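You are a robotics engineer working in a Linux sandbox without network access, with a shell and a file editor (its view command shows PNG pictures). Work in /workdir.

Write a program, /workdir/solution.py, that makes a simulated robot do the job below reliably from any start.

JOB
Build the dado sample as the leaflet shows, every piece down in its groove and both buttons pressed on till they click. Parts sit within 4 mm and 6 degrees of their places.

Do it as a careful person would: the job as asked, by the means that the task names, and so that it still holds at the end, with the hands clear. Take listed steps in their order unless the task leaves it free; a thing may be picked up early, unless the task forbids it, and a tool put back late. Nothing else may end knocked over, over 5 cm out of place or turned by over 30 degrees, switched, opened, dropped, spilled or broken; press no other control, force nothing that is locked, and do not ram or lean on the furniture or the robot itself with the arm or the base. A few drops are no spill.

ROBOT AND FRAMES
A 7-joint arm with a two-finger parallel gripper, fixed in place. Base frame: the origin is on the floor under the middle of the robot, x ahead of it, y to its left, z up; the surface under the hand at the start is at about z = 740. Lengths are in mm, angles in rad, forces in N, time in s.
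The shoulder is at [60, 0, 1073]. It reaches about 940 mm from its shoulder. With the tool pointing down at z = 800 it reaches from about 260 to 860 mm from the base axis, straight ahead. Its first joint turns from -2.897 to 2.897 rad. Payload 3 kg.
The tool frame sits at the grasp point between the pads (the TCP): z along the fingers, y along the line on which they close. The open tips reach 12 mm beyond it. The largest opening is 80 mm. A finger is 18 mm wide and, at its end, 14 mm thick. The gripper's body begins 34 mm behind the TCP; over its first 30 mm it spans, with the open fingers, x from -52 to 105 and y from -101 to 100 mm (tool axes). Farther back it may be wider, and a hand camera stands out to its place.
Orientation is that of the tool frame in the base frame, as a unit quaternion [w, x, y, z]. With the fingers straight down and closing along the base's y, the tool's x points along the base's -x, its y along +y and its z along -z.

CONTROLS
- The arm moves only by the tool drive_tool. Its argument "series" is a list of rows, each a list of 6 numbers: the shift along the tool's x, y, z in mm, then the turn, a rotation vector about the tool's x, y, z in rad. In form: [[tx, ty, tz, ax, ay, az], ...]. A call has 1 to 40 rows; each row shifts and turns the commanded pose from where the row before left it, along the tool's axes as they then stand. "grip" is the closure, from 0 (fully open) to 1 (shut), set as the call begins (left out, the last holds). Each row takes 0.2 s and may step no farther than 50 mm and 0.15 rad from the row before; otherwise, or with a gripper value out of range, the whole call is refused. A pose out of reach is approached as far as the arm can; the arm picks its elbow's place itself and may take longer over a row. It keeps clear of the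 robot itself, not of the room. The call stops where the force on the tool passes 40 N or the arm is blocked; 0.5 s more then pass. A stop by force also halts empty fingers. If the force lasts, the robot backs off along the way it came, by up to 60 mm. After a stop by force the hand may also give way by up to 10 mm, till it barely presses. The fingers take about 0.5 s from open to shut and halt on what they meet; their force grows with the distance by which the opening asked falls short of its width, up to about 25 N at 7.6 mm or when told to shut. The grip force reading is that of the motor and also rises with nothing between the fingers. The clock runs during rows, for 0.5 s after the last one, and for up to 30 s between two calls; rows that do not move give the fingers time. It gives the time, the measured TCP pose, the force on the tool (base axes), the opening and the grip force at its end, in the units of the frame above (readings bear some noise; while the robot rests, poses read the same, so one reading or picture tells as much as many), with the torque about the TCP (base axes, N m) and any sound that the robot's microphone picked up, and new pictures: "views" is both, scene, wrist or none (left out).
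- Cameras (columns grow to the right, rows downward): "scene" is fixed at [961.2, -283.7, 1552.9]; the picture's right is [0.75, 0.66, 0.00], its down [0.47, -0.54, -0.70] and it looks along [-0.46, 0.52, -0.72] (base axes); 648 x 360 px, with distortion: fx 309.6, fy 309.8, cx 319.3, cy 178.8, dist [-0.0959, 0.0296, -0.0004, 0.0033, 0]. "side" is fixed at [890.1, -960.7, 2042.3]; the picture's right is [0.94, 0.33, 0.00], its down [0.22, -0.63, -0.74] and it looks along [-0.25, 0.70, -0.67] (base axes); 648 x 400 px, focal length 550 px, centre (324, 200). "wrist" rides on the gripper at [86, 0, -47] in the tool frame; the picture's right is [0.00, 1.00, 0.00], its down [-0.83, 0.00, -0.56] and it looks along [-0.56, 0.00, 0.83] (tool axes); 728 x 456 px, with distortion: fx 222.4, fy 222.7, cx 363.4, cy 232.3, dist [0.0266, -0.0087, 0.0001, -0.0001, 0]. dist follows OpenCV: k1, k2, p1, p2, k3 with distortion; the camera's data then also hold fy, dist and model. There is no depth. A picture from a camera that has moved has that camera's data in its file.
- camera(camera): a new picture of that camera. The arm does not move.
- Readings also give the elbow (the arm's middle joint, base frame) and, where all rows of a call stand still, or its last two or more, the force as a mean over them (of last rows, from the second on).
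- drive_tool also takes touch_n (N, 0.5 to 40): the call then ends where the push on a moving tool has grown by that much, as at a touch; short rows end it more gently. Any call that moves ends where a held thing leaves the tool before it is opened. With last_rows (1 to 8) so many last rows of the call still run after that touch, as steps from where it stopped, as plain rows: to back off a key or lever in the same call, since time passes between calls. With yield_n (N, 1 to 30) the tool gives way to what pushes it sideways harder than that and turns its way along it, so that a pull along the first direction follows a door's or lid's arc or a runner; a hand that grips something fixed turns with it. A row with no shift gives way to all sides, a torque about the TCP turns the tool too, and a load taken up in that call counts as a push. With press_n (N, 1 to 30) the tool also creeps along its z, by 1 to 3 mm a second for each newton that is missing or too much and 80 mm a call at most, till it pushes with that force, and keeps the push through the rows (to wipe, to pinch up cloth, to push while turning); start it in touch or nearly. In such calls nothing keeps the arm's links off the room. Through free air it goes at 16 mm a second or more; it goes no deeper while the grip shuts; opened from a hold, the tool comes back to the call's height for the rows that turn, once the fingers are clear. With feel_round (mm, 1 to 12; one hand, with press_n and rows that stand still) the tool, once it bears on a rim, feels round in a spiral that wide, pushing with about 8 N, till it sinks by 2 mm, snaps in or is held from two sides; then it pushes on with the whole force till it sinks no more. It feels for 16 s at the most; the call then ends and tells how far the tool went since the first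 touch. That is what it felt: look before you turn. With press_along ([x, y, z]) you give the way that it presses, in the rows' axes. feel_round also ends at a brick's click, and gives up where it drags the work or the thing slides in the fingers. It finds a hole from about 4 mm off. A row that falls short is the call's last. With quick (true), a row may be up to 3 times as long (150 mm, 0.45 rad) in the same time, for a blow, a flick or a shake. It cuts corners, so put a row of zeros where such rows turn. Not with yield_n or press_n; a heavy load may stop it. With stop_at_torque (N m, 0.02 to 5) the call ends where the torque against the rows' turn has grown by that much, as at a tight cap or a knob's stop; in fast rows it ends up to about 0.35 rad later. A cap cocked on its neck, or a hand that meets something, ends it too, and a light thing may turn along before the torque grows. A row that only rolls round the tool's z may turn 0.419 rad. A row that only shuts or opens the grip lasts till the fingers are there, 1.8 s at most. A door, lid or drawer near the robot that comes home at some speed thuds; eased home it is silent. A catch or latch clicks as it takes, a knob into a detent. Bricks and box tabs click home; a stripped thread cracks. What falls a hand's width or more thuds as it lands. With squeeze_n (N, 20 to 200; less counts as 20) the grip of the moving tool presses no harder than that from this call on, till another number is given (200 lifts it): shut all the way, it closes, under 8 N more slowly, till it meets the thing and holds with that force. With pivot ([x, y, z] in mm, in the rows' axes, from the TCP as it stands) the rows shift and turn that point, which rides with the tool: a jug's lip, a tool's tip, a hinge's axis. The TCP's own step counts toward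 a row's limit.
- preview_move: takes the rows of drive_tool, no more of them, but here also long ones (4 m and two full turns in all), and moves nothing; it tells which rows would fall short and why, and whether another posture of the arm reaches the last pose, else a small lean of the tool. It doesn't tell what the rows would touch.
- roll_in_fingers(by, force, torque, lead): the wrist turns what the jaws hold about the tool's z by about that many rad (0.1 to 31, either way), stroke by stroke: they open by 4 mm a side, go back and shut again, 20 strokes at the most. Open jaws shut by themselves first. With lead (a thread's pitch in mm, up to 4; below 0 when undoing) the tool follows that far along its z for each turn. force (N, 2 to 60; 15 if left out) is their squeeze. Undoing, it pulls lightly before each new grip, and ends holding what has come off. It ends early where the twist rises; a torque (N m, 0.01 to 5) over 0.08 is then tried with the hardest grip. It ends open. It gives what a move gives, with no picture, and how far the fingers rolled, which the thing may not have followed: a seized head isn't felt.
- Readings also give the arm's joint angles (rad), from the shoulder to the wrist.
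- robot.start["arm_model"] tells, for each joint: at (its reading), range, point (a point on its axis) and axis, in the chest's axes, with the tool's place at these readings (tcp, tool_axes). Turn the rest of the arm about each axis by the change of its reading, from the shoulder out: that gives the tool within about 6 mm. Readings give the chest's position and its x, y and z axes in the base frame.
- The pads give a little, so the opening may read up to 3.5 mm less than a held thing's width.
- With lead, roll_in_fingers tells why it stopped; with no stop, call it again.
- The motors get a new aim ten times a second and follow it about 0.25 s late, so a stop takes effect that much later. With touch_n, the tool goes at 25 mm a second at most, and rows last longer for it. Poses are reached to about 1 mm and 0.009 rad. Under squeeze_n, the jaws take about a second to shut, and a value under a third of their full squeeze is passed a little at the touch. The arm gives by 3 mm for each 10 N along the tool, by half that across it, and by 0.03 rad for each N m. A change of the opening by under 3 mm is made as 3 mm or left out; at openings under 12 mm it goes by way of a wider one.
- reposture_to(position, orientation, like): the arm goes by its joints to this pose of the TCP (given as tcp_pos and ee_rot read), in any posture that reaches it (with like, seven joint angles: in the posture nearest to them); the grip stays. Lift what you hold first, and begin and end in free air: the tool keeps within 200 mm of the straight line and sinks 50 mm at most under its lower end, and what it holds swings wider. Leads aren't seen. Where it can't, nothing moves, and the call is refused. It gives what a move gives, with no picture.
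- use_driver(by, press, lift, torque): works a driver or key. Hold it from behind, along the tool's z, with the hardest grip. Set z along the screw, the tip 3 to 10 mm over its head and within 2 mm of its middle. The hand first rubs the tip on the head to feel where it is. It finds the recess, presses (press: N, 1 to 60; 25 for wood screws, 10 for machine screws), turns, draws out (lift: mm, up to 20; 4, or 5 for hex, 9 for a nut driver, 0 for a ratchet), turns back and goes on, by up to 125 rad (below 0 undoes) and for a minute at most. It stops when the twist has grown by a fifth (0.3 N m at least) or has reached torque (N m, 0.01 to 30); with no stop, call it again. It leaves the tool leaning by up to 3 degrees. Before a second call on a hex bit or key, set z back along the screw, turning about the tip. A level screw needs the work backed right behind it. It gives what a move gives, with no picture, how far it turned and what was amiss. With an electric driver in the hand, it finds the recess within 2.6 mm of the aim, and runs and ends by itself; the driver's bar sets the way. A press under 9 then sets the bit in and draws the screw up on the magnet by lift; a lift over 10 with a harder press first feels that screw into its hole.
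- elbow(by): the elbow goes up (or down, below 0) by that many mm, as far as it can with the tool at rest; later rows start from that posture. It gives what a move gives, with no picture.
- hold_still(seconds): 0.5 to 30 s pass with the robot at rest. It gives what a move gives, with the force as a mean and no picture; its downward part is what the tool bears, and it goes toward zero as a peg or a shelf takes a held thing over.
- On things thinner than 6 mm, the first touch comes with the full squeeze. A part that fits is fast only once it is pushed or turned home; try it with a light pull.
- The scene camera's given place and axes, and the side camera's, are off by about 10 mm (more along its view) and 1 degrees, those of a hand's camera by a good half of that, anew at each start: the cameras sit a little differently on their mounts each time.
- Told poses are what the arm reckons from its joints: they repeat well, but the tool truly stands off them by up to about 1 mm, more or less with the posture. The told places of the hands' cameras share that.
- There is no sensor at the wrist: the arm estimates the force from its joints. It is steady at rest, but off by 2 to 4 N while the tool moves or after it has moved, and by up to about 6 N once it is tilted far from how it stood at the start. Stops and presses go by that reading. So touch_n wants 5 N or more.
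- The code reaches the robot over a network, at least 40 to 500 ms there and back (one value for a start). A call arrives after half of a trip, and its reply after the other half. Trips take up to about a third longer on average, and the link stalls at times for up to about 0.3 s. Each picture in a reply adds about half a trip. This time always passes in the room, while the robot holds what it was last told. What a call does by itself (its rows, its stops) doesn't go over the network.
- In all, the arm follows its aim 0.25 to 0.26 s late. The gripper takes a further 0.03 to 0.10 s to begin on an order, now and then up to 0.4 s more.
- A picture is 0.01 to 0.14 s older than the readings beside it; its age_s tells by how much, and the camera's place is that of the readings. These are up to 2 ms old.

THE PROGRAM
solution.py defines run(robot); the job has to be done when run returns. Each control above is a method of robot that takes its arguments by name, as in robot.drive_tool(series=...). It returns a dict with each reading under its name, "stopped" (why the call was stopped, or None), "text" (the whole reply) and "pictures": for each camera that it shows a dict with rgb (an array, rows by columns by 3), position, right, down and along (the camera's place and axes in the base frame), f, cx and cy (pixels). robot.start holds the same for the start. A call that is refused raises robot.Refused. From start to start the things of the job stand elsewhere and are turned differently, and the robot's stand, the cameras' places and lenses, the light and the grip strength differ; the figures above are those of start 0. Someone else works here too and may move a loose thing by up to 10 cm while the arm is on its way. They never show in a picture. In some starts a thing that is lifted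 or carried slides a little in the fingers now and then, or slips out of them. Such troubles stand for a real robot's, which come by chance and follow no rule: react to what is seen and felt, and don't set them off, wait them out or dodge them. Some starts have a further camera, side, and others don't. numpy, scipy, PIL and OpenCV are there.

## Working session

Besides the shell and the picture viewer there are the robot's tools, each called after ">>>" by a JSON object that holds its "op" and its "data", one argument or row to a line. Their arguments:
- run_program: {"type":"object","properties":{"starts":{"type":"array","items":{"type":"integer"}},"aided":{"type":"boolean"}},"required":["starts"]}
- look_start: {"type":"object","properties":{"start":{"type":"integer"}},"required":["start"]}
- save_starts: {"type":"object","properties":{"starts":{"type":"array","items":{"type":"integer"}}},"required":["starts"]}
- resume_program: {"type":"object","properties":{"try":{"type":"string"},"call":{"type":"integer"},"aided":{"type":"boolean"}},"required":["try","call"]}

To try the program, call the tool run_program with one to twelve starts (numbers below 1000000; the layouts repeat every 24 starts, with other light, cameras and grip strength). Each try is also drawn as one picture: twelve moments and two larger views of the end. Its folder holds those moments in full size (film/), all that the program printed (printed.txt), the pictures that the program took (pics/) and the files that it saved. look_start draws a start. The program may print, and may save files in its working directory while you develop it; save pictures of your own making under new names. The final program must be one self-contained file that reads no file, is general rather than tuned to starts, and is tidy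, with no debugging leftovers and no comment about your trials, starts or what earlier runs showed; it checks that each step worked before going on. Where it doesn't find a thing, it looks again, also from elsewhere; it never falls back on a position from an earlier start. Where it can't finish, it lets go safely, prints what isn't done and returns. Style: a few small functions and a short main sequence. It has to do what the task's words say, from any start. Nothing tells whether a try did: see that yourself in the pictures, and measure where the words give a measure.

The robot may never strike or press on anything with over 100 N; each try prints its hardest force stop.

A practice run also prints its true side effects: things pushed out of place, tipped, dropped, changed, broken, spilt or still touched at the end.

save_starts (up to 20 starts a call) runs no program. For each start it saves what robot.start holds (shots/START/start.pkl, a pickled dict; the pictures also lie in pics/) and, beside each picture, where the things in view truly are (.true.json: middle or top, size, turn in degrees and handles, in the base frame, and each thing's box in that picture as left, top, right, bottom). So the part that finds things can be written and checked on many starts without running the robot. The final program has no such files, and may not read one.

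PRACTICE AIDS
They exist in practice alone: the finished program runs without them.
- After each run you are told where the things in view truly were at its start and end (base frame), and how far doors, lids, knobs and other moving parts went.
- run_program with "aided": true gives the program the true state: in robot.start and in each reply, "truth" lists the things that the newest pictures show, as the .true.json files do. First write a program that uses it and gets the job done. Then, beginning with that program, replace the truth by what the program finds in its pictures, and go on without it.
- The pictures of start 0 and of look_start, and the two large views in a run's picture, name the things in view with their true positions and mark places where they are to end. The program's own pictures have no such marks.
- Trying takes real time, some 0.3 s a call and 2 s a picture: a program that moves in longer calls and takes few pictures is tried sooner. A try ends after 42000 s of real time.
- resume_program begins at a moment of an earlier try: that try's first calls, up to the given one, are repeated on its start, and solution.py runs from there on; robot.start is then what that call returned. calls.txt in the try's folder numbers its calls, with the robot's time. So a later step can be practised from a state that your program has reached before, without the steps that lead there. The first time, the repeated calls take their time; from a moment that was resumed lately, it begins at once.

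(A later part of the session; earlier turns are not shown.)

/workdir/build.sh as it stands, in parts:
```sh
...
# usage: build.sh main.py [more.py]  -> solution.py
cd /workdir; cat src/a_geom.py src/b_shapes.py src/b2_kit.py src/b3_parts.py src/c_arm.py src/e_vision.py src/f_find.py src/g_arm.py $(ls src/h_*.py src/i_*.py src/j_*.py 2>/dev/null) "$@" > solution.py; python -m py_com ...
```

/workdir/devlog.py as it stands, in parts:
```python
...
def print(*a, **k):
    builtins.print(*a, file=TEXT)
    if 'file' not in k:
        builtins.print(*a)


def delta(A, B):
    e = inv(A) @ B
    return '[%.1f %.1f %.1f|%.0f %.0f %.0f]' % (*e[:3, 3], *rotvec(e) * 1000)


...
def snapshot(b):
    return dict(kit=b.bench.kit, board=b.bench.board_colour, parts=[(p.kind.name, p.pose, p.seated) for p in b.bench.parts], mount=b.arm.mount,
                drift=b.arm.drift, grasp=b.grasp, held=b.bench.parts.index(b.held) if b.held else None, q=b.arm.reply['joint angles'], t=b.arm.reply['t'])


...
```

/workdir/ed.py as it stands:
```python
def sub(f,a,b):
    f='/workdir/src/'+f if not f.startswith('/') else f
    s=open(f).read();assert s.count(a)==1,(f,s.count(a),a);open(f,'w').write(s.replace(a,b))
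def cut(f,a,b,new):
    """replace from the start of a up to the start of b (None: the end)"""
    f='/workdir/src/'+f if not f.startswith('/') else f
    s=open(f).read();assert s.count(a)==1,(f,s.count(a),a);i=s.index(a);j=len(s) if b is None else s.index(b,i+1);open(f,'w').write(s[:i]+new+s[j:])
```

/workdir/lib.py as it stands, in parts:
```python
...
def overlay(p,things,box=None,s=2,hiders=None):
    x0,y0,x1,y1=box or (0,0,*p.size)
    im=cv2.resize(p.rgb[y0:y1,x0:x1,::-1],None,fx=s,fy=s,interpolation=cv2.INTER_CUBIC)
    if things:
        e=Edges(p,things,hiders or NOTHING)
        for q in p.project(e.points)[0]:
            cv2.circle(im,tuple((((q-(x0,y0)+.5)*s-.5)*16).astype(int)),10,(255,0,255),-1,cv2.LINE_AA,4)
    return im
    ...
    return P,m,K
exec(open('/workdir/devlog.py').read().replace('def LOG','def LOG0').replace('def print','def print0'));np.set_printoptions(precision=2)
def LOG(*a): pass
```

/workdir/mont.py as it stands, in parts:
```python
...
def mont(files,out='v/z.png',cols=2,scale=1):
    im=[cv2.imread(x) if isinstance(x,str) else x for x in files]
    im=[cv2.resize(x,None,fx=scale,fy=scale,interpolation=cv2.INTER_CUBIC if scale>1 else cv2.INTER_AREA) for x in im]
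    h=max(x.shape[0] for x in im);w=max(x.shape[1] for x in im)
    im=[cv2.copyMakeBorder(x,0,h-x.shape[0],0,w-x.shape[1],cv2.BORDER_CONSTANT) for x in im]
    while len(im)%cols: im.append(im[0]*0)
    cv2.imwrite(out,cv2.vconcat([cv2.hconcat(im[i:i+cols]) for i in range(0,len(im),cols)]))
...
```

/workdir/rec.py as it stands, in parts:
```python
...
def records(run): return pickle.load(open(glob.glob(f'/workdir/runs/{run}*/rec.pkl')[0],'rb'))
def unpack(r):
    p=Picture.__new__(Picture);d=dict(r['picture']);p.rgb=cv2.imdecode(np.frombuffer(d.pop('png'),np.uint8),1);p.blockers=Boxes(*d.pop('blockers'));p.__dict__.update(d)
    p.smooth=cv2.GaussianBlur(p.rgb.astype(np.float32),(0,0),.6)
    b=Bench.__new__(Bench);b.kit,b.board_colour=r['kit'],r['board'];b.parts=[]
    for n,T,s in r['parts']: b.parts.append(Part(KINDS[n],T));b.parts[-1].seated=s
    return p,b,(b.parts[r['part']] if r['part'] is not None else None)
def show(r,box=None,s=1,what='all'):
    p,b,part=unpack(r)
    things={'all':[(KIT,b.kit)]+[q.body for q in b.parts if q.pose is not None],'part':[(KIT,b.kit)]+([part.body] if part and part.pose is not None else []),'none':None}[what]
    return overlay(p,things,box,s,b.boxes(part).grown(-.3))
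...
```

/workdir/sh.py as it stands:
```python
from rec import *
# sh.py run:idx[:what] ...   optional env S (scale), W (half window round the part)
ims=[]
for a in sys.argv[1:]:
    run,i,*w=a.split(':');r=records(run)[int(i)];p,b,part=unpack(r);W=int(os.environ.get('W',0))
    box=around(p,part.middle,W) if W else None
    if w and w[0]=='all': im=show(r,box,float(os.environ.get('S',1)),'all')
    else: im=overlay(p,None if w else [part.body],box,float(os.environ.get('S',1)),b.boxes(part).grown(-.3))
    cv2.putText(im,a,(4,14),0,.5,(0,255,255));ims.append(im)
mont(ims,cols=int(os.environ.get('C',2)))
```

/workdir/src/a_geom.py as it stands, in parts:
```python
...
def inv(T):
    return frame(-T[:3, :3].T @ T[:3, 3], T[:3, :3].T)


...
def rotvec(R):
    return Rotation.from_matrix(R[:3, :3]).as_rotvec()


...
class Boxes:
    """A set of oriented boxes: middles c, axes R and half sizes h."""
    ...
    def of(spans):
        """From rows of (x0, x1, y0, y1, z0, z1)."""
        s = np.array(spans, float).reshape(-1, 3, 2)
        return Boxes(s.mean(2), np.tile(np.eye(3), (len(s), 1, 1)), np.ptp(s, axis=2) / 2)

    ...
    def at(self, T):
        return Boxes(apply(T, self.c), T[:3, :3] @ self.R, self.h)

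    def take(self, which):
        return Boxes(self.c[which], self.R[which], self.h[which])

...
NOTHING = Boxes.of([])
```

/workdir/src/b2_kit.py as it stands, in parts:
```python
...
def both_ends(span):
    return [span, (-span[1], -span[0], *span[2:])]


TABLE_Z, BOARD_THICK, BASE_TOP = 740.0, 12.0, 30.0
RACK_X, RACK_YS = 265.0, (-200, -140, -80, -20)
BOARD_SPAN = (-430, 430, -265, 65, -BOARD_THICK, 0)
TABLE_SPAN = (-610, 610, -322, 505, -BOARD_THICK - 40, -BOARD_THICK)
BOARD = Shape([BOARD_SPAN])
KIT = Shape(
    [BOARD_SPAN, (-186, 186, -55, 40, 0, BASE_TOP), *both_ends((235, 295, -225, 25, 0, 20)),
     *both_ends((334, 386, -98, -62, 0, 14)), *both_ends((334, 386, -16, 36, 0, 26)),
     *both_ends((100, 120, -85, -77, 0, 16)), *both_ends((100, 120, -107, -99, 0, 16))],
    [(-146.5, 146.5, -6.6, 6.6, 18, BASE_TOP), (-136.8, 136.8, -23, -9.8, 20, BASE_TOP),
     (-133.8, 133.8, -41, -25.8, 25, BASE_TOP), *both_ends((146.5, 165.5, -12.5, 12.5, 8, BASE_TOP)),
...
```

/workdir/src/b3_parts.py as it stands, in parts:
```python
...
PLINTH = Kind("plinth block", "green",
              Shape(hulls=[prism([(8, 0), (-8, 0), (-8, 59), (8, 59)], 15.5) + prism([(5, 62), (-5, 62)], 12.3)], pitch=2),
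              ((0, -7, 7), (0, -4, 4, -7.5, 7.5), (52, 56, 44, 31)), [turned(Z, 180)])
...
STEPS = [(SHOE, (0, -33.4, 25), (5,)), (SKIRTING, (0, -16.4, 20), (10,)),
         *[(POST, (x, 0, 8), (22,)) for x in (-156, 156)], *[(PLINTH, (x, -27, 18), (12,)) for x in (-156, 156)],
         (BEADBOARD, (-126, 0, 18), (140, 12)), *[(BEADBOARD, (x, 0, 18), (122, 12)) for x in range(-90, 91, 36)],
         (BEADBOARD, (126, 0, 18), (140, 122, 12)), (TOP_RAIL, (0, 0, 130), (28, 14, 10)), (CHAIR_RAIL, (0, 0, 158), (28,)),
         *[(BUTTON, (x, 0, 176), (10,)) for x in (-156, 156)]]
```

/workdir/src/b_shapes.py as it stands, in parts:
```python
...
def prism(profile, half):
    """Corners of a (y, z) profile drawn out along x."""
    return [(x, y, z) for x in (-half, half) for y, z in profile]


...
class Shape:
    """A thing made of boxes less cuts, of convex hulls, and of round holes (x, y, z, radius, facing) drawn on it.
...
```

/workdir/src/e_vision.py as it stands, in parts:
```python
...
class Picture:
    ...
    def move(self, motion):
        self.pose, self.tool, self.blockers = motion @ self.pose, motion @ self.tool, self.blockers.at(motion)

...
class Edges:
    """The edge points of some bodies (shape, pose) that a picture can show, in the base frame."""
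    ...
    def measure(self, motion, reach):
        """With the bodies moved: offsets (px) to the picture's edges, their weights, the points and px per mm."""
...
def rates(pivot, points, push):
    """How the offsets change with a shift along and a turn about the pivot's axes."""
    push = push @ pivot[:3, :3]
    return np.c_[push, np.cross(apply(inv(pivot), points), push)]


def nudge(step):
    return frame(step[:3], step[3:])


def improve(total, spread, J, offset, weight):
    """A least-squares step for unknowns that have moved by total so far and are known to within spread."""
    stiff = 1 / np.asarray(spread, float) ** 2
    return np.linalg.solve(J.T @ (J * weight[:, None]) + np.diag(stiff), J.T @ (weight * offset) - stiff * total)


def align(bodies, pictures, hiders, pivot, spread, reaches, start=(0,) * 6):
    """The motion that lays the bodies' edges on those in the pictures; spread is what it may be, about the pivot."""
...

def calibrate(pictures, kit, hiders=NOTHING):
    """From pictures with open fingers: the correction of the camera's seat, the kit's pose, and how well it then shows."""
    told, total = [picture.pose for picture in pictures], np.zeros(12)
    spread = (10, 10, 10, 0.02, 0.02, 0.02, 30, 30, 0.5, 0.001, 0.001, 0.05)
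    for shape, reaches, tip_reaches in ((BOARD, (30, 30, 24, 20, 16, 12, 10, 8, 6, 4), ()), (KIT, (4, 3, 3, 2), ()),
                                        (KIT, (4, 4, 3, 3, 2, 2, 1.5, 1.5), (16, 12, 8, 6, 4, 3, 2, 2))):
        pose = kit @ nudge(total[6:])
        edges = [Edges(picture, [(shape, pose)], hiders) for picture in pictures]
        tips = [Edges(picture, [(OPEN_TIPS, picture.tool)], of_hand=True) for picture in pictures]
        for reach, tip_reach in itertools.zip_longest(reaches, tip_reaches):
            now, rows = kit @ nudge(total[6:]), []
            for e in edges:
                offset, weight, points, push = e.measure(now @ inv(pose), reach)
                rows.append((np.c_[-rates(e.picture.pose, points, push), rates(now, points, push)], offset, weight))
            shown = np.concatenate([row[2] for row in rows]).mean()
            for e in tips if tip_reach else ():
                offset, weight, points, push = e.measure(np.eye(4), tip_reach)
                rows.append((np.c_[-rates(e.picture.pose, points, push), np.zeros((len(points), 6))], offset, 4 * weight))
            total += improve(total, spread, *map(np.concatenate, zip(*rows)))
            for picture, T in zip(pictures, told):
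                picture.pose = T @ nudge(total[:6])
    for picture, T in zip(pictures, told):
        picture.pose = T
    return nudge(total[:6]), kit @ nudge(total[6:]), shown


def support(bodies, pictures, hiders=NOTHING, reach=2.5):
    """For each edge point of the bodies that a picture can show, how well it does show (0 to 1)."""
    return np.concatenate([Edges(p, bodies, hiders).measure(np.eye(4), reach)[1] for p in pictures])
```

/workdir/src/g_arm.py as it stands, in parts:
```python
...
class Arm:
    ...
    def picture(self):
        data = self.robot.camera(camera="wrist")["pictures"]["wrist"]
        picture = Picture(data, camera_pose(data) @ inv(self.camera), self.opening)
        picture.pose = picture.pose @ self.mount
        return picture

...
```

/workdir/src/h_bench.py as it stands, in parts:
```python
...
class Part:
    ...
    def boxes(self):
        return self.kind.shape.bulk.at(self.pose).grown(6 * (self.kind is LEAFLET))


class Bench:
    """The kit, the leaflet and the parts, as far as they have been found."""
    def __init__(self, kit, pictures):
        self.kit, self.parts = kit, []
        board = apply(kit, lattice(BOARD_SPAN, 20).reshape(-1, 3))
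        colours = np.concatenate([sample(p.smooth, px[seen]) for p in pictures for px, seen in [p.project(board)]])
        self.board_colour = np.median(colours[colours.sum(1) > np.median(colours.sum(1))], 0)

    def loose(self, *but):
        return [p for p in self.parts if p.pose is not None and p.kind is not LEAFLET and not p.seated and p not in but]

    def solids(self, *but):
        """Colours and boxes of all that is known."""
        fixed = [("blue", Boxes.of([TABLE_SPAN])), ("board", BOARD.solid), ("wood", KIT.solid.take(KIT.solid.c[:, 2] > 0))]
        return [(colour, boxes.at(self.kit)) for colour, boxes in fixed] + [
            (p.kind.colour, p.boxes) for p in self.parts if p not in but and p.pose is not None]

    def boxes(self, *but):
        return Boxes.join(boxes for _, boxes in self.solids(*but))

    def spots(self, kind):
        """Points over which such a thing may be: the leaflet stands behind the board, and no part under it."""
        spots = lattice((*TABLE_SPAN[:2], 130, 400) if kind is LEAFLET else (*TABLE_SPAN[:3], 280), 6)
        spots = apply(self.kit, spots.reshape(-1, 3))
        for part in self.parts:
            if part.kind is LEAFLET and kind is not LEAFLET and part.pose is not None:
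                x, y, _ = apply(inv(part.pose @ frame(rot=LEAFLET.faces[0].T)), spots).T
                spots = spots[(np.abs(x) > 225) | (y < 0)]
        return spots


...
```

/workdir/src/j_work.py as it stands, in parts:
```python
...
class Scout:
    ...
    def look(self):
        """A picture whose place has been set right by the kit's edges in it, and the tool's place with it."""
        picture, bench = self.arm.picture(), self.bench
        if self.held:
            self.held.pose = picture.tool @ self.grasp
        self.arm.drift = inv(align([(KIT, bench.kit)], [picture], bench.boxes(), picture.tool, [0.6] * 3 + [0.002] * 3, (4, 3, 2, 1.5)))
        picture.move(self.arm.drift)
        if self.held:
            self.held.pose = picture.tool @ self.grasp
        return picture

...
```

View /workdir/v/z.png

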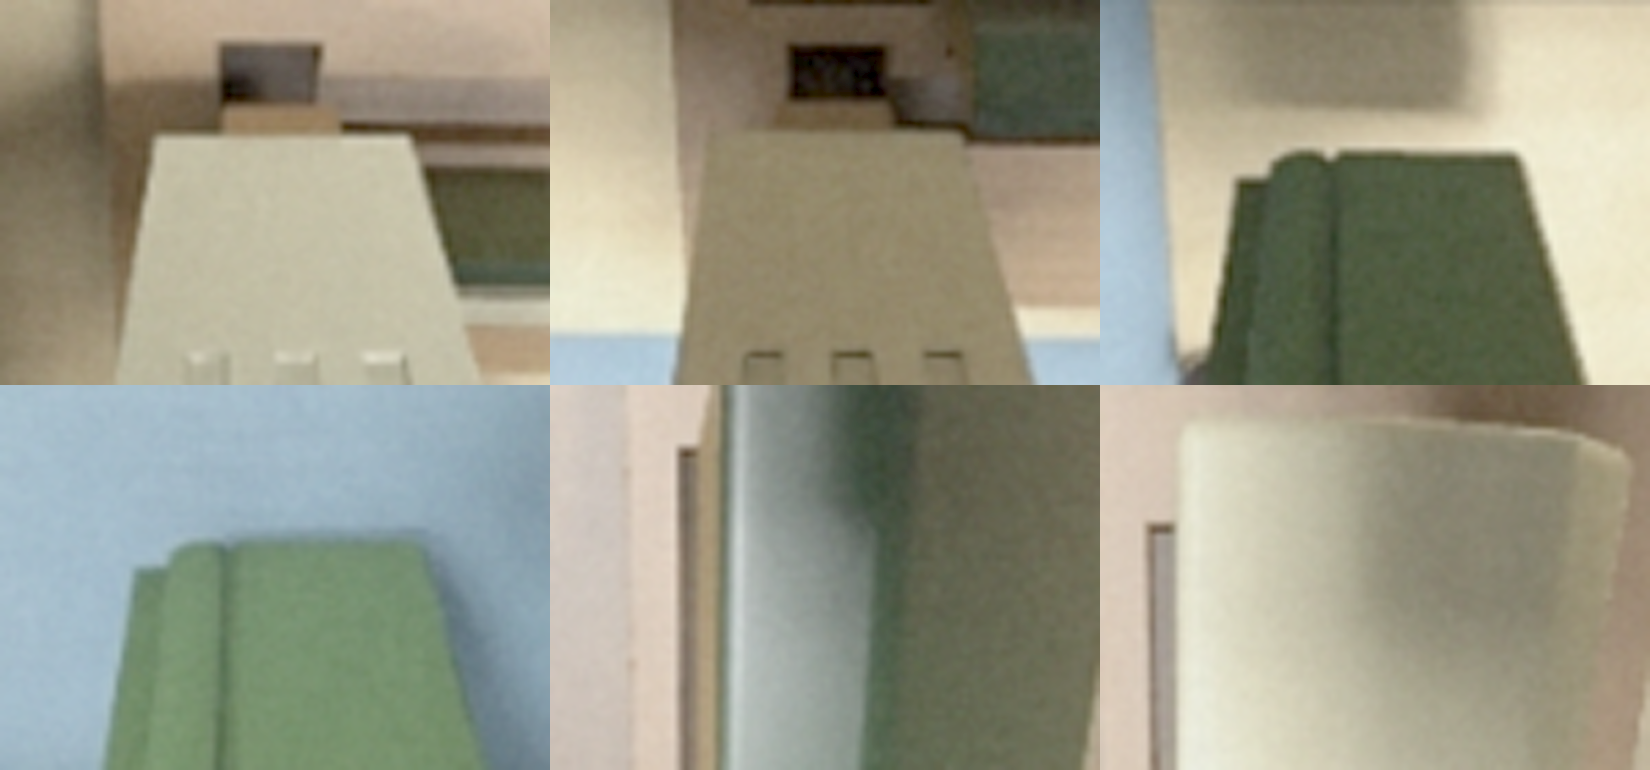

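```bash
cd /workdir; export OMP_NUM_THREADS=1; sed -n '20,82p' runs/020_start4/log.txt | cut -c1-170; S=1.8 W=150 C=3 python sh.py 020_start4:21 020_start4:27 020_start4:39 020_start4:40 020_start4:42 020_start4:43
```

```text
 250  136    grip shoe  [-0.1 -0.2 -0.2|3 6 0] 13.0 30.7
 259  143 #12 held shoe  0.47/0.47 [0.0 -0.1 0.7|1 -2 1]
 262  146 #13 held shoe  0.48/0.48 [-0.0 0.0 0.3|0 1 -0]
 272  155 #14 held shoe  0.50/0.50 [-0.0 -0.0 -0.0|-0 0 -0]
 272  155    peck shoe  5 (0, 0, 0) [-0.0 -0.0 7.2|-3 1 -0] -> [-0.1 0.0 0.7|-2 0 -2] [0.6 0.7] False
 275  157    floor shoe  [0.0 0.1 0.6|-2 0 -2] [0.5 0.6] True [0.3, 1.2, 0.4]
 278  159 #15 after shoe  0.63 [-0.6 -0.0 0.5|-2 1 -3]
 279  159    plan skirt lean 0/0 gap 6.4/2.0 at [-55.   0.  38.] w12 @(0,-16,44) tilt 0 yaw -0
 287  172 #16 hover skirt 0.58 0.47 [0.2 -0.2 0.0|0 -0 -0]
 289  178    down skirt [0.3 0.5 -0.3|0 2 0] None 32.0
 291  179    grip skirt [0.3 0.4 -0.4|1 4 0] 11.8 30.0
Trying again: stopped in row 5: the held thing left the tool; the commanded pose is now the measured one
 340  247    sought skirt 2.7 @(-2,-92,24) tilt 0 yaw 0
 355  270 #19 locate skirt 3.5 @(-2,-92,24) tilt 0 yaw 0 moved 0.3
 355  270    plan skirt lean 0/0 gap 6.6/2.0 at [-55.   0.  38.] w12 @(0,-16,44) tilt 0 yaw -0
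 361  280 #20 hover skirt 0.62 0.53 [0.2 -0.1 0.1|0 0 0]
 367  292    down skirt [-0.4 0.1 0.2|-5 -1 -3] None 32.5
 369  293    grip skirt [-0.4 -0.0 0.1|-5 -1 -3] 11.8 30.2
 379  300 #21 held skirt 0.36/0.36 [-0.0 0.1 0.3|-0 -3 -1]
 382  303 #22 held skirt 0.32/0.32 [0.1 0.0 0.1|-0 2 1]
 397  316 #23 held skirt 0.29/0.29 [0.1 0.2 0.4|-0 -10 1]
 397  316    peck skirt 10 (0, 0, 0) [-0.2 0.0 11.7|-4 3 3] -> [-0.1 0.0 6.9|-5 14 4] [5.  8.7] False
 400  318 #24 held skirt 0.33/0.33 [0.0 0.1 0.0|0 -2 -1]
 426  332 #25 held skirt 0.34/0.34 [-0.0 -0.0 -0.1|0 5 1]
 426  332    peck skirt 10 (0.0, 0.5, 0) [-0.4 0.8 12.2|0 -1 6] -> [-0.3 1.2 10.7|2 -9 7] [ 9.5 11.9] True
 429  334 #26 held skirt 0.32/0.32 [-0.0 0.0 -0.0|0 3 -0]
 439  341 #27 held skirt 0.27/0.27 [0.1 0.0 0.4|-0 -10 0]
 439  341    peck skirt 10 (0.0, -0.5, 0) [-0.0 -0.2 12.1|-0 -2 -1] -> [0.3 0.0 6.8|-1 16 -1] [4.7 8.9] False
 443  342 #28 held skirt 0.33/0.33 [-0.0 -0.0 -0.1|0 -1 -1]
 465  356 #29 held skirt 0.28/0.28 [0.0 0.1 0.4|-0 -9 -0]
 465  356    peck skirt 10 (0.7, 0.0, 0) [0.5 0.1 12.2|-3 -5 -5] -> [0.3 -0.1 7.7|-3 10 -5] [6.4 9. ] True
 467  357 #30 held skirt 0.35/0.35 [-0.0 -0.0 -0.2|0 -4 1]
 484  367 #31 held skirt 0.31/0.31 [0.0 0.0 0.1|-0 -4 -1]
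 484  367    peck skirt 10 (-0.7, 0.0, 0) [-0.9 0.0 11.6|1 3 0] -> [-1.0 -0.2 7.0|-0 16 -0] [4.8 9.2] True
 487  368 #32 held skirt 0.34/0.34 [-0.1 -0.1 -0.4|0 -3 1]
 503  376 #33 held skirt 0.35/0.35 [-0.0 0.0 -0.0|0 -4 1]
 503  376    peck skirt 10 (0.0, 1.0, 0) [0.0 1.2 11.9|5 1 -2] -> [0.9 0.3 5.6|5 6 1] [4.7 6.5] False
 508  379    floor skirt [0.4 0.6 0.5|3 -1 1] [0.3 0.6] True [-0.9, 1.2, 1.5]
 511  381 #34 after skirt 0.50 [0.2 0.6 0.5|3 2 2]
 512  381    plan post lean 0/0 gap 12.0/12.0 at [  0.   0. 147.] w36 @(-156,-0,97) tilt 0 yaw -0
 521  396 #35 hover post 0.57 0.26 [0.1 -0.1 0.1|0 0 -4]
 526  406    down post [-0.1 -0.4 -0.4|2 0 -3] None 55.8
 529  408    grip post [-0.1 -0.5 -0.5|2 0 -3] 35.8 29.5
 541  416 #36 held post 0.58/0.58 [-0.7 0.0 0.6|6 -5 -1]
 547  419 #37 held post 0.60/0.60 [-0.2 0.0 0.2|1 1 -0]
 558  427    peck post 22 (0, 0, 0) [0.1 -0.1 23.4|4 -2 4] -> [0.7 0.4 17.2|6 -9 4] [17.1 17.4] False
 564  429    floor post [0.5 0.0 0.8|5 -4 4] [0.7 0.9] True [0.4, 0.9, 1.8]
 567  432 #38 after post 0.68 [-0.2 0.2 0.4|5 0 2]
 571  432    plan post lean 0/-90 gap 10.3/12.0 at [ -3.   0. 144.] w30 VIA @(-508,-238,79) tilt 0 yaw 150
 577  443 #39 hover post 0.56 0.54 [0.3 -0.2 3.4|5 0 -0]
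 580  449    down post [-0.1 0.4 -0.8|-0 0 3] None 49.8
 581  450    grip post [-0.1 0.4 -0.9|-0 0 3] 30.0 30.2
 595  461 #40 held post 0.42/0.42 [-0.4 0.0 -0.4|1 -4 0]
 599  466    floor post [-0.3 -0.5 0.0|-5 3 -2] [-0.1  0.1] True [-2.9, 3.6, 0.7]
 602  468    plan post lean -10/-10 gap 12.0/12.0 at [  0.  -1. 147.] w36 @(156,-0,97) tilt 0 yaw -0
 608  480 #41 hover post 0.66 0.66 [1.0 0.9 -0.2|6 -2 3]
 611  486    down post [0.5 0.5 -0.8|2 1 -3] None 56.0
 612  487    grip post [0.5 0.5 -1.0|2 1 -3] 35.8 30.0
 630  498 #42 held post 0.37/0.37 [1.0 0.1 -1.2|-1 5 0]
 639  502 #43 held post 0.39/0.39 [0.4 -0.0 -0.2|-1 -1 0]
 662  513    peck post 22 (0, 0, 0) [-0.1 0.1 23.7|7 -2 2] -> [0.0 -0.1 17.0|5 -1 2] [16.9 17.1] False
 666  515    floor post [0.1 0.7 9.6|6 1 3] [9.5 9.7] True [-0.6, 0.9, 0.5]
Trying again: the post doesn't go down
```

View /workdir/v/z.png

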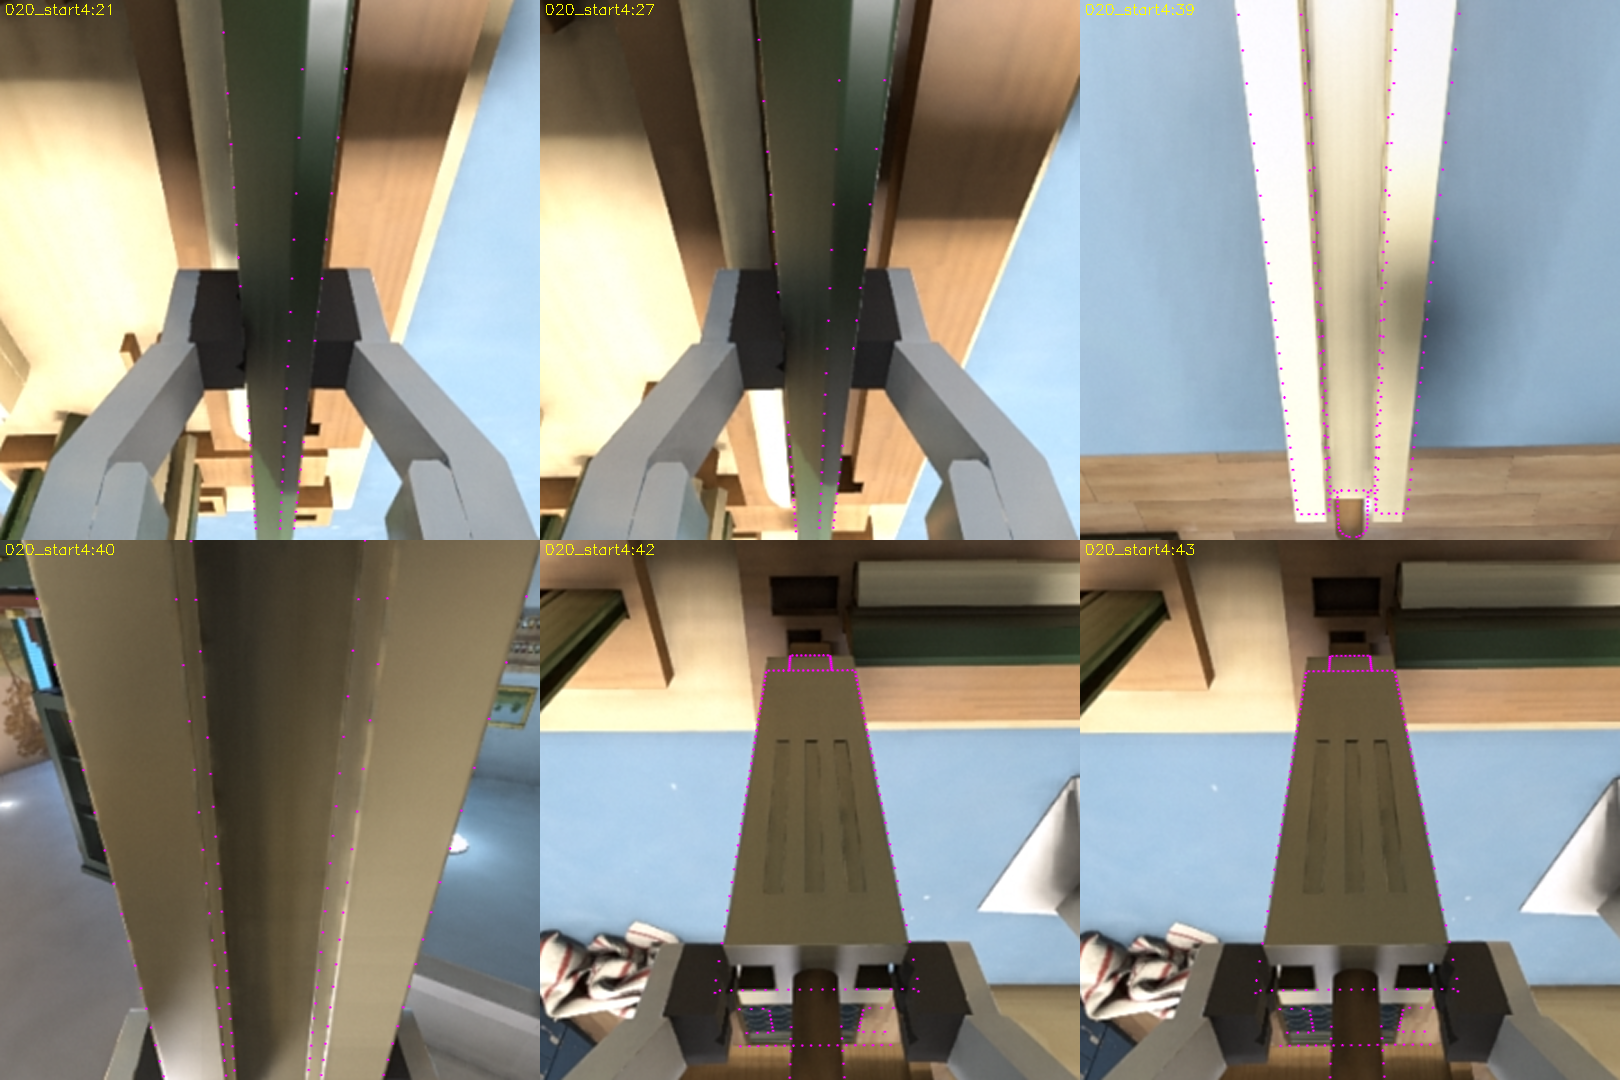

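```bash
cd /workdir; export OMP_NUM_THREADS=1; cp -r src src_c5
cat > tx.py <<'E'
from ed import *
cut('b2_kit.py','KIT = Shape(',None,'''FITTINGS = Shape(
    [BOARD_SPAN, *both_ends((235, 295, -225, 25, 0, 20)), *both_ends((334, 386, -98, -62, 0, 14)),
     *both_ends((334, 386, -16, 36, 0, 26)), *both_ends((100, 120, -85, -77, 0, 16)), *both_ends((100, 120, -107, -99, 0, 16))],
    [*[s for y in RACK_YS for s in both_ends((244, 286, y - 6.6, y + 6.6, 0, 20))],
     *both_ends((343.8, 376.2, -88.6, -71.4, 0, 14)), *both_ends((350.4, 369.6, -2.6, 22.6, 0, 26))], pitch=4)
BASE = Shape(
    [(-186, 186, -55, 40, 0, 30)],
    [(-146.5, 146.5, -6.6, 6.6, 18, 30), (-136.8, 136.8, -23, -9.8, 20, 30), (-133.8, 133.8, -41, -25.8, 25, 30),
     *both_ends((146.5, 165.5, -12.5, 12.5, 8, 30)), *both_ends((139.9, 172.1, -35.6, -18.4, 20, 30))], pitch=3)
''')
sub('b2_kit.py','TABLE_Z, BOARD_THICK, BASE_TOP = 740.0, 12.0, 30.0','TABLE_Z, BOARD_THICK = 740.0, 12.0')
sub('b3_parts.py','''Shape(hulls=[prism([(8, 0), (-8, 0), (-8, 59), (8, 59)], 15.5) + prism([(5, 62), (-5, 62)], 12.3)], pitch=2),''',
'''Shape(hulls=[prism([(6, 0), (-6, 0)], 13.5) + prism([(8, 2), (-8, 2), (-8, 59), (8, 59)], 15.5)
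                           + prism([(5, 62), (-5, 62)], 12.3)], pitch=2),''')
sub('b3_parts.py','(x, -27, 18), (12,)','(x, -27, 20), (10,)')
sub('b3_parts.py','(28, 14, 10)','(28, 14)')
sub('e_vision.py','''    for shape, reaches, tip_reaches in ((BOARD, (30, 30, 24, 20, 16, 12, 10, 8, 6, 4), ()), (KIT, (4, 3, 3, 2), ()),
                                        (KIT, (4, 4, 3, 3, 2, 2, 1.5, 1.5), (16, 12, 8, 6, 4, 3, 2, 2))):
        pose = kit @ nudge(total[6:])
        edges = [Edges(picture, [(shape, pose)], hiders) for picture in pictures]''',
'''    for shapes, reaches, tip_reaches in (([BOARD], (30, 30, 24, 20, 16, 12, 10, 8, 6, 4), ()), ([FITTINGS, BASE], (4, 3, 3, 2), ()),
                                         ([FITTINGS, BASE], (4, 4, 3, 3, 2, 2, 1.5, 1.5), (16, 12, 8, 6, 4, 3, 2, 2))):
        pose = kit @ nudge(total[6:])
        edges = [Edges(picture, [(shape, pose) for shape in shapes]) for picture in pictures]''')
sub('e_vision.py','def calibrate(pictures, kit, hiders=NOTHING):','def calibrate(pictures, kit):')
sub('e_vision.py','def support(','''def register(picture, fixed, loose, hiders, slack, reaches):
    """How well all shows, the motion that lays all bodies on the picture's edges, and that of the loose ones on top of it."""
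    groups, total = [Edges(picture, bodies, hiders) for bodies in (fixed, loose)], np.zeros(12)
    spread, pivots = [0.5] * 3 + [0.0015] * 3 + [slack, slack, 1e-3, 1e-5, 1e-5, slack / 200], (picture.tool, loose[0][1])
    common = own = np.eye(4)
    for reach in reaches:
        rows = []
        for edges, motion, is_loose in zip(groups, (common, common @ own), (0, 1)):
            offset, weight, points, push = edges.measure(motion, reach)
            rows.append((np.c_[rates(pivots[0], points, push), is_loose * rates(pivots[1], points, push)], offset, weight))
        total += improve(total, spread, *map(np.concatenate, zip(*rows)))
        common, own = (pivot @ nudge(part) @ inv(pivot) for pivot, part in zip(pivots, total.reshape(2, 6)))
    return weight.sum() / (len(weight) + 100), common, own


def support(''')
sub('h_bench.py','self.kit, self.parts = kit, []','self.kit, self.base, self.parts = kit, kit, []')
sub('h_bench.py','''        fixed = [("blue", Boxes.of([TABLE_SPAN])), ("board", BOARD.solid), ("wood", KIT.solid.take(KIT.solid.c[:, 2] > 0))]
        return [(colour, boxes.at(self.kit)) for colour, boxes in fixed] + [
''','''        fixed = [("blue", Boxes.of([TABLE_SPAN])), ("board", BOARD.solid), ("wood", FITTINGS.solid.take(FITTINGS.solid.c[:, 2] > 0))]
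        return [(colour, boxes.at(self.kit)) for colour, boxes in fixed] + [("wood", BASE.solid.at(self.base))] + [
''')
sub('h_bench.py','''    def spots(self, kind):''','''    def register(self, picture):
        """The correction to a picture's place that the kit's edges in it call for. Follows the base, which lies loose."""
        seated = [part for part in self.parts if part.seated]
        view = picture, [(FITTINGS, self.kit)], [(BASE, self.base), *(part.body for part in seated)], self.boxes()
        fits = register(*view, 0.3, (4, 3, 2, 1.5, 1.5)), register(*view, 3, (12, 9, 6, 4, 3, 2, 1.5, 1.5))
        merit, common, own = fits[fits[1][0] > fits[0][0] + 0.05]
        self.merits = fits[0][0], fits[1][0]  # DEV
        if merit > 0.15:
            self.base = own @ self.base
            for part in seated:
                part.pose = own @ part.pose
        return inv(common)

    def spots(self, kind):''')
sub('j_work.py','''inv(align([(KIT, bench.kit)], [picture], bench.boxes(), picture.tool, [0.6] * 3 + [0.002] * 3, (4, 3, 2, 1.5)))''','bench.register(picture)')
sub('/workdir/rec.py',"b.kit,b.board_colour=r['kit'],r['board']","b.kit,b.board_colour,b.base=r['kit'],r['board'],r.get('base',r['kit'])")
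s=open('/workdir/rec.py').read().replace('[(KIT,b.kit)]','[(FITTINGS,b.kit),(BASE,b.base)]');open('/workdir/rec.py','w').write(s)
sub('/workdir/devlog.py','kit=b.bench.kit,','kit=b.bench.kit, base=b.bench.base,')
E
python tx.py; grep -n "KIT\b\|BASE_TOP" src/*.py t7.py t8.py lib.py | cut -c1-120
cat > tx.py <<'E'
from rec import *
for run,lim in (('020_start0',200),('020_start2',60)):
  R=records(run);base=None;out=[]
  for i,r in enumerate(R[:lim]):
    if r['tag'] in ('survey',): continue
    p,b,part=unpack(r);p.move(inv(r['drift']))
    if r['held'] is not None: b.parts[r['held']].pose=p.tool@r['grasp']
    if base is not None:
        for q in b.parts:
            if q.seated: q.pose=base@inv(b.kit)@q.pose
        b.base=base
    t=time.time();d=b.register(p);t=time.time()-t
    if r['tag']!='locate': base=b.base
    e=inv(b.kit)@b.base
    if r['tag']!='locate' and (i<46 or i%5==0): print(i,r['tag'],part.kind.name[:4],'%.2f %.2f'%b.merits,'base %.1f %.1f %.0f'%(e[0,3],e[1,3],rotvec(e)[2]*1e3),'drift',delta(p.tool,d@p.tool))
  print(t)
E
python tx.py
```

```text
Traceback (most recent call last):
  File "/workdir/tx.py", line 12, in <module>
    t=time.time();d=b.register(p);t=time.time()-t
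                    ~~~~~~~~~~^^^
  File "src/h_bench.py", line 59, in register
    merit, common, own = fits[fits[1][0] > fits[0][0] + 0.05]
                         ~~~~^^^^^^^^^^^^^^^^^^^^^^^^^^^^^^^^
TypeError: tuple indices must be integers or slices, not numpy.bool
```

```bash
cd /workdir; export OMP_NUM_THREADS=1; python - <<'E'
from ed import *
sub('h_bench.py','fits[fits[1][0] > fits[0][0] + 0.05]','fits[1] if fits[1][0] > fits[0][0] + 0.05 else fits[0]')
E
python tx.py
```

```text
7 hover shoe 0.29 0.26 base -0.1 0.1 0 drift [0.2 0.1 0.5|-2 -1 -0]
11 hover shoe 0.29 0.30 base -0.1 0.1 -0 drift [0.3 0.1 0.4|-2 -1 -0]
12 held shoe 0.24 0.32 base -0.9 0.2 -2 drift [-0.0 -0.7 0.6|0 -1 -1]
13 held shoe 0.28 0.32 base -0.9 -0.0 -2 drift [0.0 -0.6 1.0|-0 0 0]
14 held shoe 0.26 0.31 base -1.2 -0.4 -2 drift [-0.1 -0.3 1.0|-0 -1 -0]
15 held shoe 0.30 0.33 base -1.3 -0.4 -2 drift [0.0 -0.3 1.0|-0 -1 -0]
16 held shoe 0.27 0.29 base -1.2 -0.5 -2 drift [-0.1 -0.2 1.1|-0 -1 0]
17 after shoe 0.34 0.34 base -1.2 -0.5 -2 drift [-0.1 -0.1 0.3|-0 -1 0]
18 hover skir 0.31 0.34 base -1.1 -0.4 -1 drift [-0.1 0.2 0.7|-1 -0 1]
19 held skir 0.30 0.31 base -1.1 -0.4 -1 drift [-0.1 -0.3 0.4|0 -0 -0]
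20 held skir 0.24 0.24 base -1.0 -0.3 -1 drift [-0.1 -0.3 0.5|0 -1 -0]
21 held skir 0.24 0.24 base -1.0 -0.3 -2 drift [-0.1 -0.4 0.4|0 -0 -0]
22 after skir 0.29 0.29 base -1.0 -0.3 -1 drift [0.0 -0.3 0.4|0 -0 0]
23 hover post 0.30 0.41 base 1.7 -1.0 -5 drift [0.3 0.1 -0.7|1 0 1]
24 held post 0.41 0.40 base 1.5 -1.1 -3 drift [0.2 0.2 -0.2|-1 0 2]
25 held post 0.39 0.38 base 1.4 -1.1 -3 drift [0.3 -0.0 -0.1|-1 0 2]
26 after post 0.44 0.42 base 1.4 -1.1 -2 drift [0.4 -0.0 -0.3|-1 -0 1]
27 hover post 0.09 0.21 base -0.8 0.5 -3 drift [0.1 -0.2 0.3|-0 0 -0]
28 held post 0.35 0.35 base -0.9 0.6 -2 drift [0.0 -0.2 0.1|-0 1 1]
29 held post 0.40 0.40 base -1.1 0.6 -0 drift [0.0 -0.0 0.0|-1 1 0]
30 after post 0.42 0.42 base -1.0 0.5 0 drift [0.1 -0.0 0.1|-0 0 -0]
34 hover bead 0.37 0.42 base 1.0 0.8 1 drift [0.8 -0.5 -0.2|1 0 -1]
35 held bead 0.15 0.25 base -2.1 2.0 2 drift [0.2 0.1 -0.2|-0 0 -0]
36 hover bead 0.27 0.34 base 0.6 0.3 -0 drift [0.7 -0.4 0.2|-0 1 -0]
37 held bead 0.00 0.00 base 0.6 0.3 -0 drift [0.0 -0.1 0.0|0 -0 -0]
38 hover plin 0.00 0.00 base 0.6 0.3 -0 drift [0.1 0.1 0.2|-1 -0 0]
39 held plin 0.06 0.33 base -0.6 2.0 -1 drift [0.4 0.1 0.3|-3 0 1]
40 held plin 0.20 0.35 base -0.8 2.3 -2 drift [0.3 0.5 0.7|-3 -0 2]
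41 held plin 0.25 0.33 base -0.7 2.0 -3 drift [0.3 0.3 0.7|-3 -0 2]
42 held plin 0.17 0.32 base -0.6 2.2 -3 drift [0.2 0.3 0.6|-3 -0 3]
43 held plin 0.23 0.35 base -0.2 2.2 -4 drift [0.3 0.3 0.5|-3 0 2]
44 held plin 0.15 0.10 base -0.4 2.5 -5 drift [0.1 0.0 0.0|-1 -0 1]
45 held plin 0.07 0.11 base -0.4 2.5 -5 drift [-0.1 -0.0 -0.1|-0 -0 -0]
50 held plin 0.06 0.07 base 1.3 3.9 -10 drift [-0.1 0.1 0.1|0 -0 -0]
60 held plin 0.01 0.03 base 1.3 3.9 -10 drift [0.1 -0.1 -0.2|-0 -0 0]
65 held plin 0.01 0.06 base 1.3 3.9 -10 drift [-0.1 0.0 -0.3|-0 -0 -0]
70 held plin 0.02 0.03 base 1.3 3.9 -10 drift [0.2 -0.1 -0.2|-0 -0 -0]
80 held plin 0.02 0.04 base 1.3 3.9 -10 drift [-0.1 -0.1 -0.1|-0 -0 -0]
85 held plin 0.00 0.03 base 1.3 3.9 -10 drift [-0.1 0.1 -0.4|-0 -0 -0]
90 held plin 0.02 0.06 base 1.3 3.9 -10 drift [0.0 0.2 -0.1|-0 -0 0]
100 held plin 0.01 0.06 base 1.3 3.9 -10 drift [-0.2 -0.2 -0.2|-0 -0 -0]
105 held plin 0.01 0.04 base 1.3 3.9 -10 drift [-0.0 0.0 -0.2|-0 -0 0]
110 held plin 0.01 0.02 base 1.3 3.9 -10 drift [0.1 -0.1 -0.3|-0 -0 0]
0.12178254127502441
7 hover shoe 0.30 0.31 base -0.0 -0.1 -0 drift [0.1 -0.0 0.2|-1 0 0]
11 hover shoe 0.33 0.33 base -0.1 -0.1 0 drift [0.2 -0.0 0.3|-1 0 0]
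12 held shoe 0.19 0.31 base -0.2 0.0 -1 drift [-0.1 -0.7 0.5|0 -0 -0]
13 held shoe 0.22 0.30 base -0.4 -0.6 -1 drift [-0.2 -0.2 0.7|-0 -0 0]
14 held shoe 0.30 0.31 base -0.5 -0.6 -2 drift [0.1 -0.2 0.8|-0 -0 -0]
15 held shoe 0.31 0.31 base -0.5 -0.6 -2 drift [0.0 -0.1 0.6|-0 -0 -0]
16 held shoe 0.32 0.33 base -0.4 -0.6 -2 drift [-0.1 -0.0 0.7|-0 -0 0]
17 held shoe 0.30 0.29 base -0.4 -0.6 -1 drift [-0.0 -0.0 0.7|-0 -0 -0]
18 held shoe 0.30 0.30 base -0.3 -0.6 -2 drift [0.1 -0.0 0.6|-0 -0 -0]
19 held shoe 0.32 0.31 base -0.3 -0.6 -2 drift [0.1 0.1 0.6|-0 -0 -0]
20 held shoe 0.31 0.31 base -0.3 -0.6 -2 drift [0.1 -0.1 0.7|-0 -0 -0]
21 held shoe 0.30 0.31 base -0.3 -0.6 -2 drift [0.1 0.0 0.8|-0 -0 0]
22 held shoe 0.29 0.29 base -0.3 -0.6 -1 drift [0.1 -0.0 0.8|-1 -0 0]
23 after shoe 0.40 0.40 base -0.3 -0.6 -2 drift [0.0 -0.2 0.5|0 0 -0]
24 hover skir 0.34 0.34 base -0.2 -0.6 -1 drift [0.1 0.1 0.4|-0 0 0]
25 held skir 0.24 0.25 base -0.4 -0.6 -1 drift [0.1 -0.0 0.2|0 0 -0]
26 held skir 0.22 0.22 base -0.4 -0.5 -1 drift [-0.1 -0.0 0.2|0 0 -0]
27 held skir 0.21 0.20 base -0.4 -0.5 -2 drift [-0.0 -0.1 0.1|0 0 -0]
28 held skir 0.23 0.22 base -0.4 -0.4 -2 drift [-0.0 -0.1 0.0|0 0 -0]
29 held skir 0.21 0.21 base -0.4 -0.3 -1 drift [-0.0 -0.1 0.1|0 0 0]
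30 after skir 0.28 0.29 base -0.5 -0.3 -1 drift [0.0 -0.3 0.2|1 1 0]
31 hover post 0.34 0.40 base 2.3 -0.7 -2 drift [0.3 -0.2 -0.1|0 0 1]
32 held post 0.39 0.40 base 2.1 -0.6 -1 drift [0.2 0.1 -0.3|-0 0 1]
33 held post 0.39 0.39 base 2.1 -0.6 -1 drift [0.3 0.0 -0.2|-0 -1 1]
34 held post 0.39 0.38 base 2.1 -0.6 -1 drift [0.4 0.0 -0.1|-0 -0 1]
35 after post 0.45 0.45 base 2.0 -0.6 -1 drift [-0.1 -0.1 -0.2|-0 0 1]
36 hover post 0.04 0.17 base -1.2 -0.3 -1 drift [0.1 0.1 0.3|1 1 -0]
37 held post 0.36 0.36 base -1.2 -0.1 -1 drift [0.3 0.0 -0.1|-1 1 -1]
38 held post 0.33 0.33 base -1.1 0.0 -2 drift [0.4 -0.2 -0.2|-1 1 -0]
39 after post 0.27 0.31 base -1.3 0.1 -5 drift [0.4 -0.2 -0.4|-2 0 -1]
43 hover bead 0.10 0.09 base -1.3 0.1 -5 drift [0.2 -0.4 0.4|1 1 -2]
44 held bead 0.08 0.25 base 0.9 4.7 -6 drift [-0.1 -0.4 -0.1|1 0 0]
45 hover plin 0.00 0.00 base 0.9 4.7 -6 drift [0.2 -0.6 -0.6|-0 -0 -0]
50 held plin 0.01 0.02 base 0.9 4.7 -6 drift [-0.3 -0.5 0.1|0 -0 0]
55 hover plin 0.00 0.00 base 0.9 4.7 -6 drift [-0.0 -0.0 0.0|0 -0 -0]
0.03735685348510742
```

```bash
cd /workdir; export OMP_NUM_THREADS=1; cat > tx.py <<'E'
from rec import *
r=records('020_start2')[32];p,b,part=unpack(r)
box=(180,0,560,230)
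im=overlay(p,[(FITTINGS,b.kit),(BASE,b.base)],box,4.4,b.boxes())
mont([im],cols=1)
E
python tx.py
```

```text
(no output)
```

View /workdir/v/z.png

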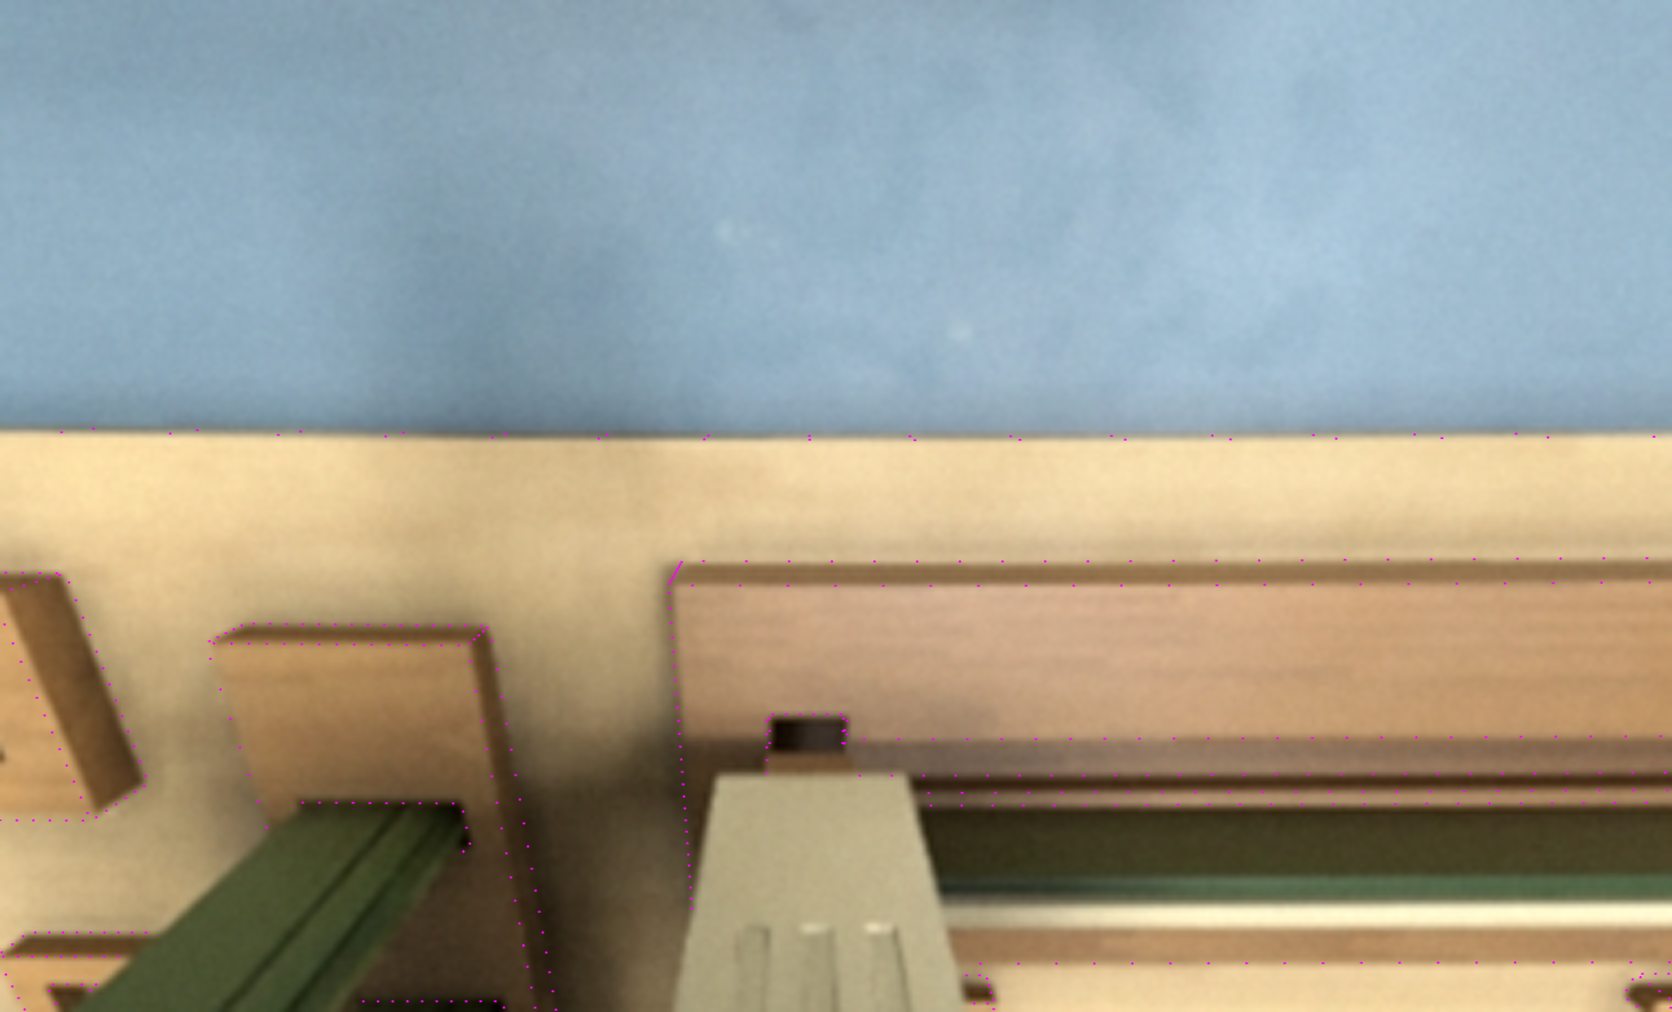

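```bash
cd /workdir; export OMP_NUM_THREADS=1; cat > tx.py <<'E'
from rec import *
r=records('020_start2')[32];p,b,part=unpack(r);p.move(inv(r['drift']));print('old',delta(p.tool,r['drift']@p.tool))
part.pose=p.tool@r['grasp']
d=b.register(p);print(delta(p.tool,d@p.tool),delta(b.kit,b.base));p.move(d);part.pose=p.tool@r['grasp']
box=(180,0,560,230)
im=overlay(p,[(FITTINGS,b.kit),(BASE,b.base)]+[q.body for q in b.parts if q.seated],None,2.3,b.boxes())
mont([im],cols=1)
E
python tx.py
```

```text
old [0.3 -0.8 -0.1|-1 0 -0]
[0.2 -0.2 -0.2|-0 -0 0] [1.6 -0.6 0.0|0 -0 -1]
```

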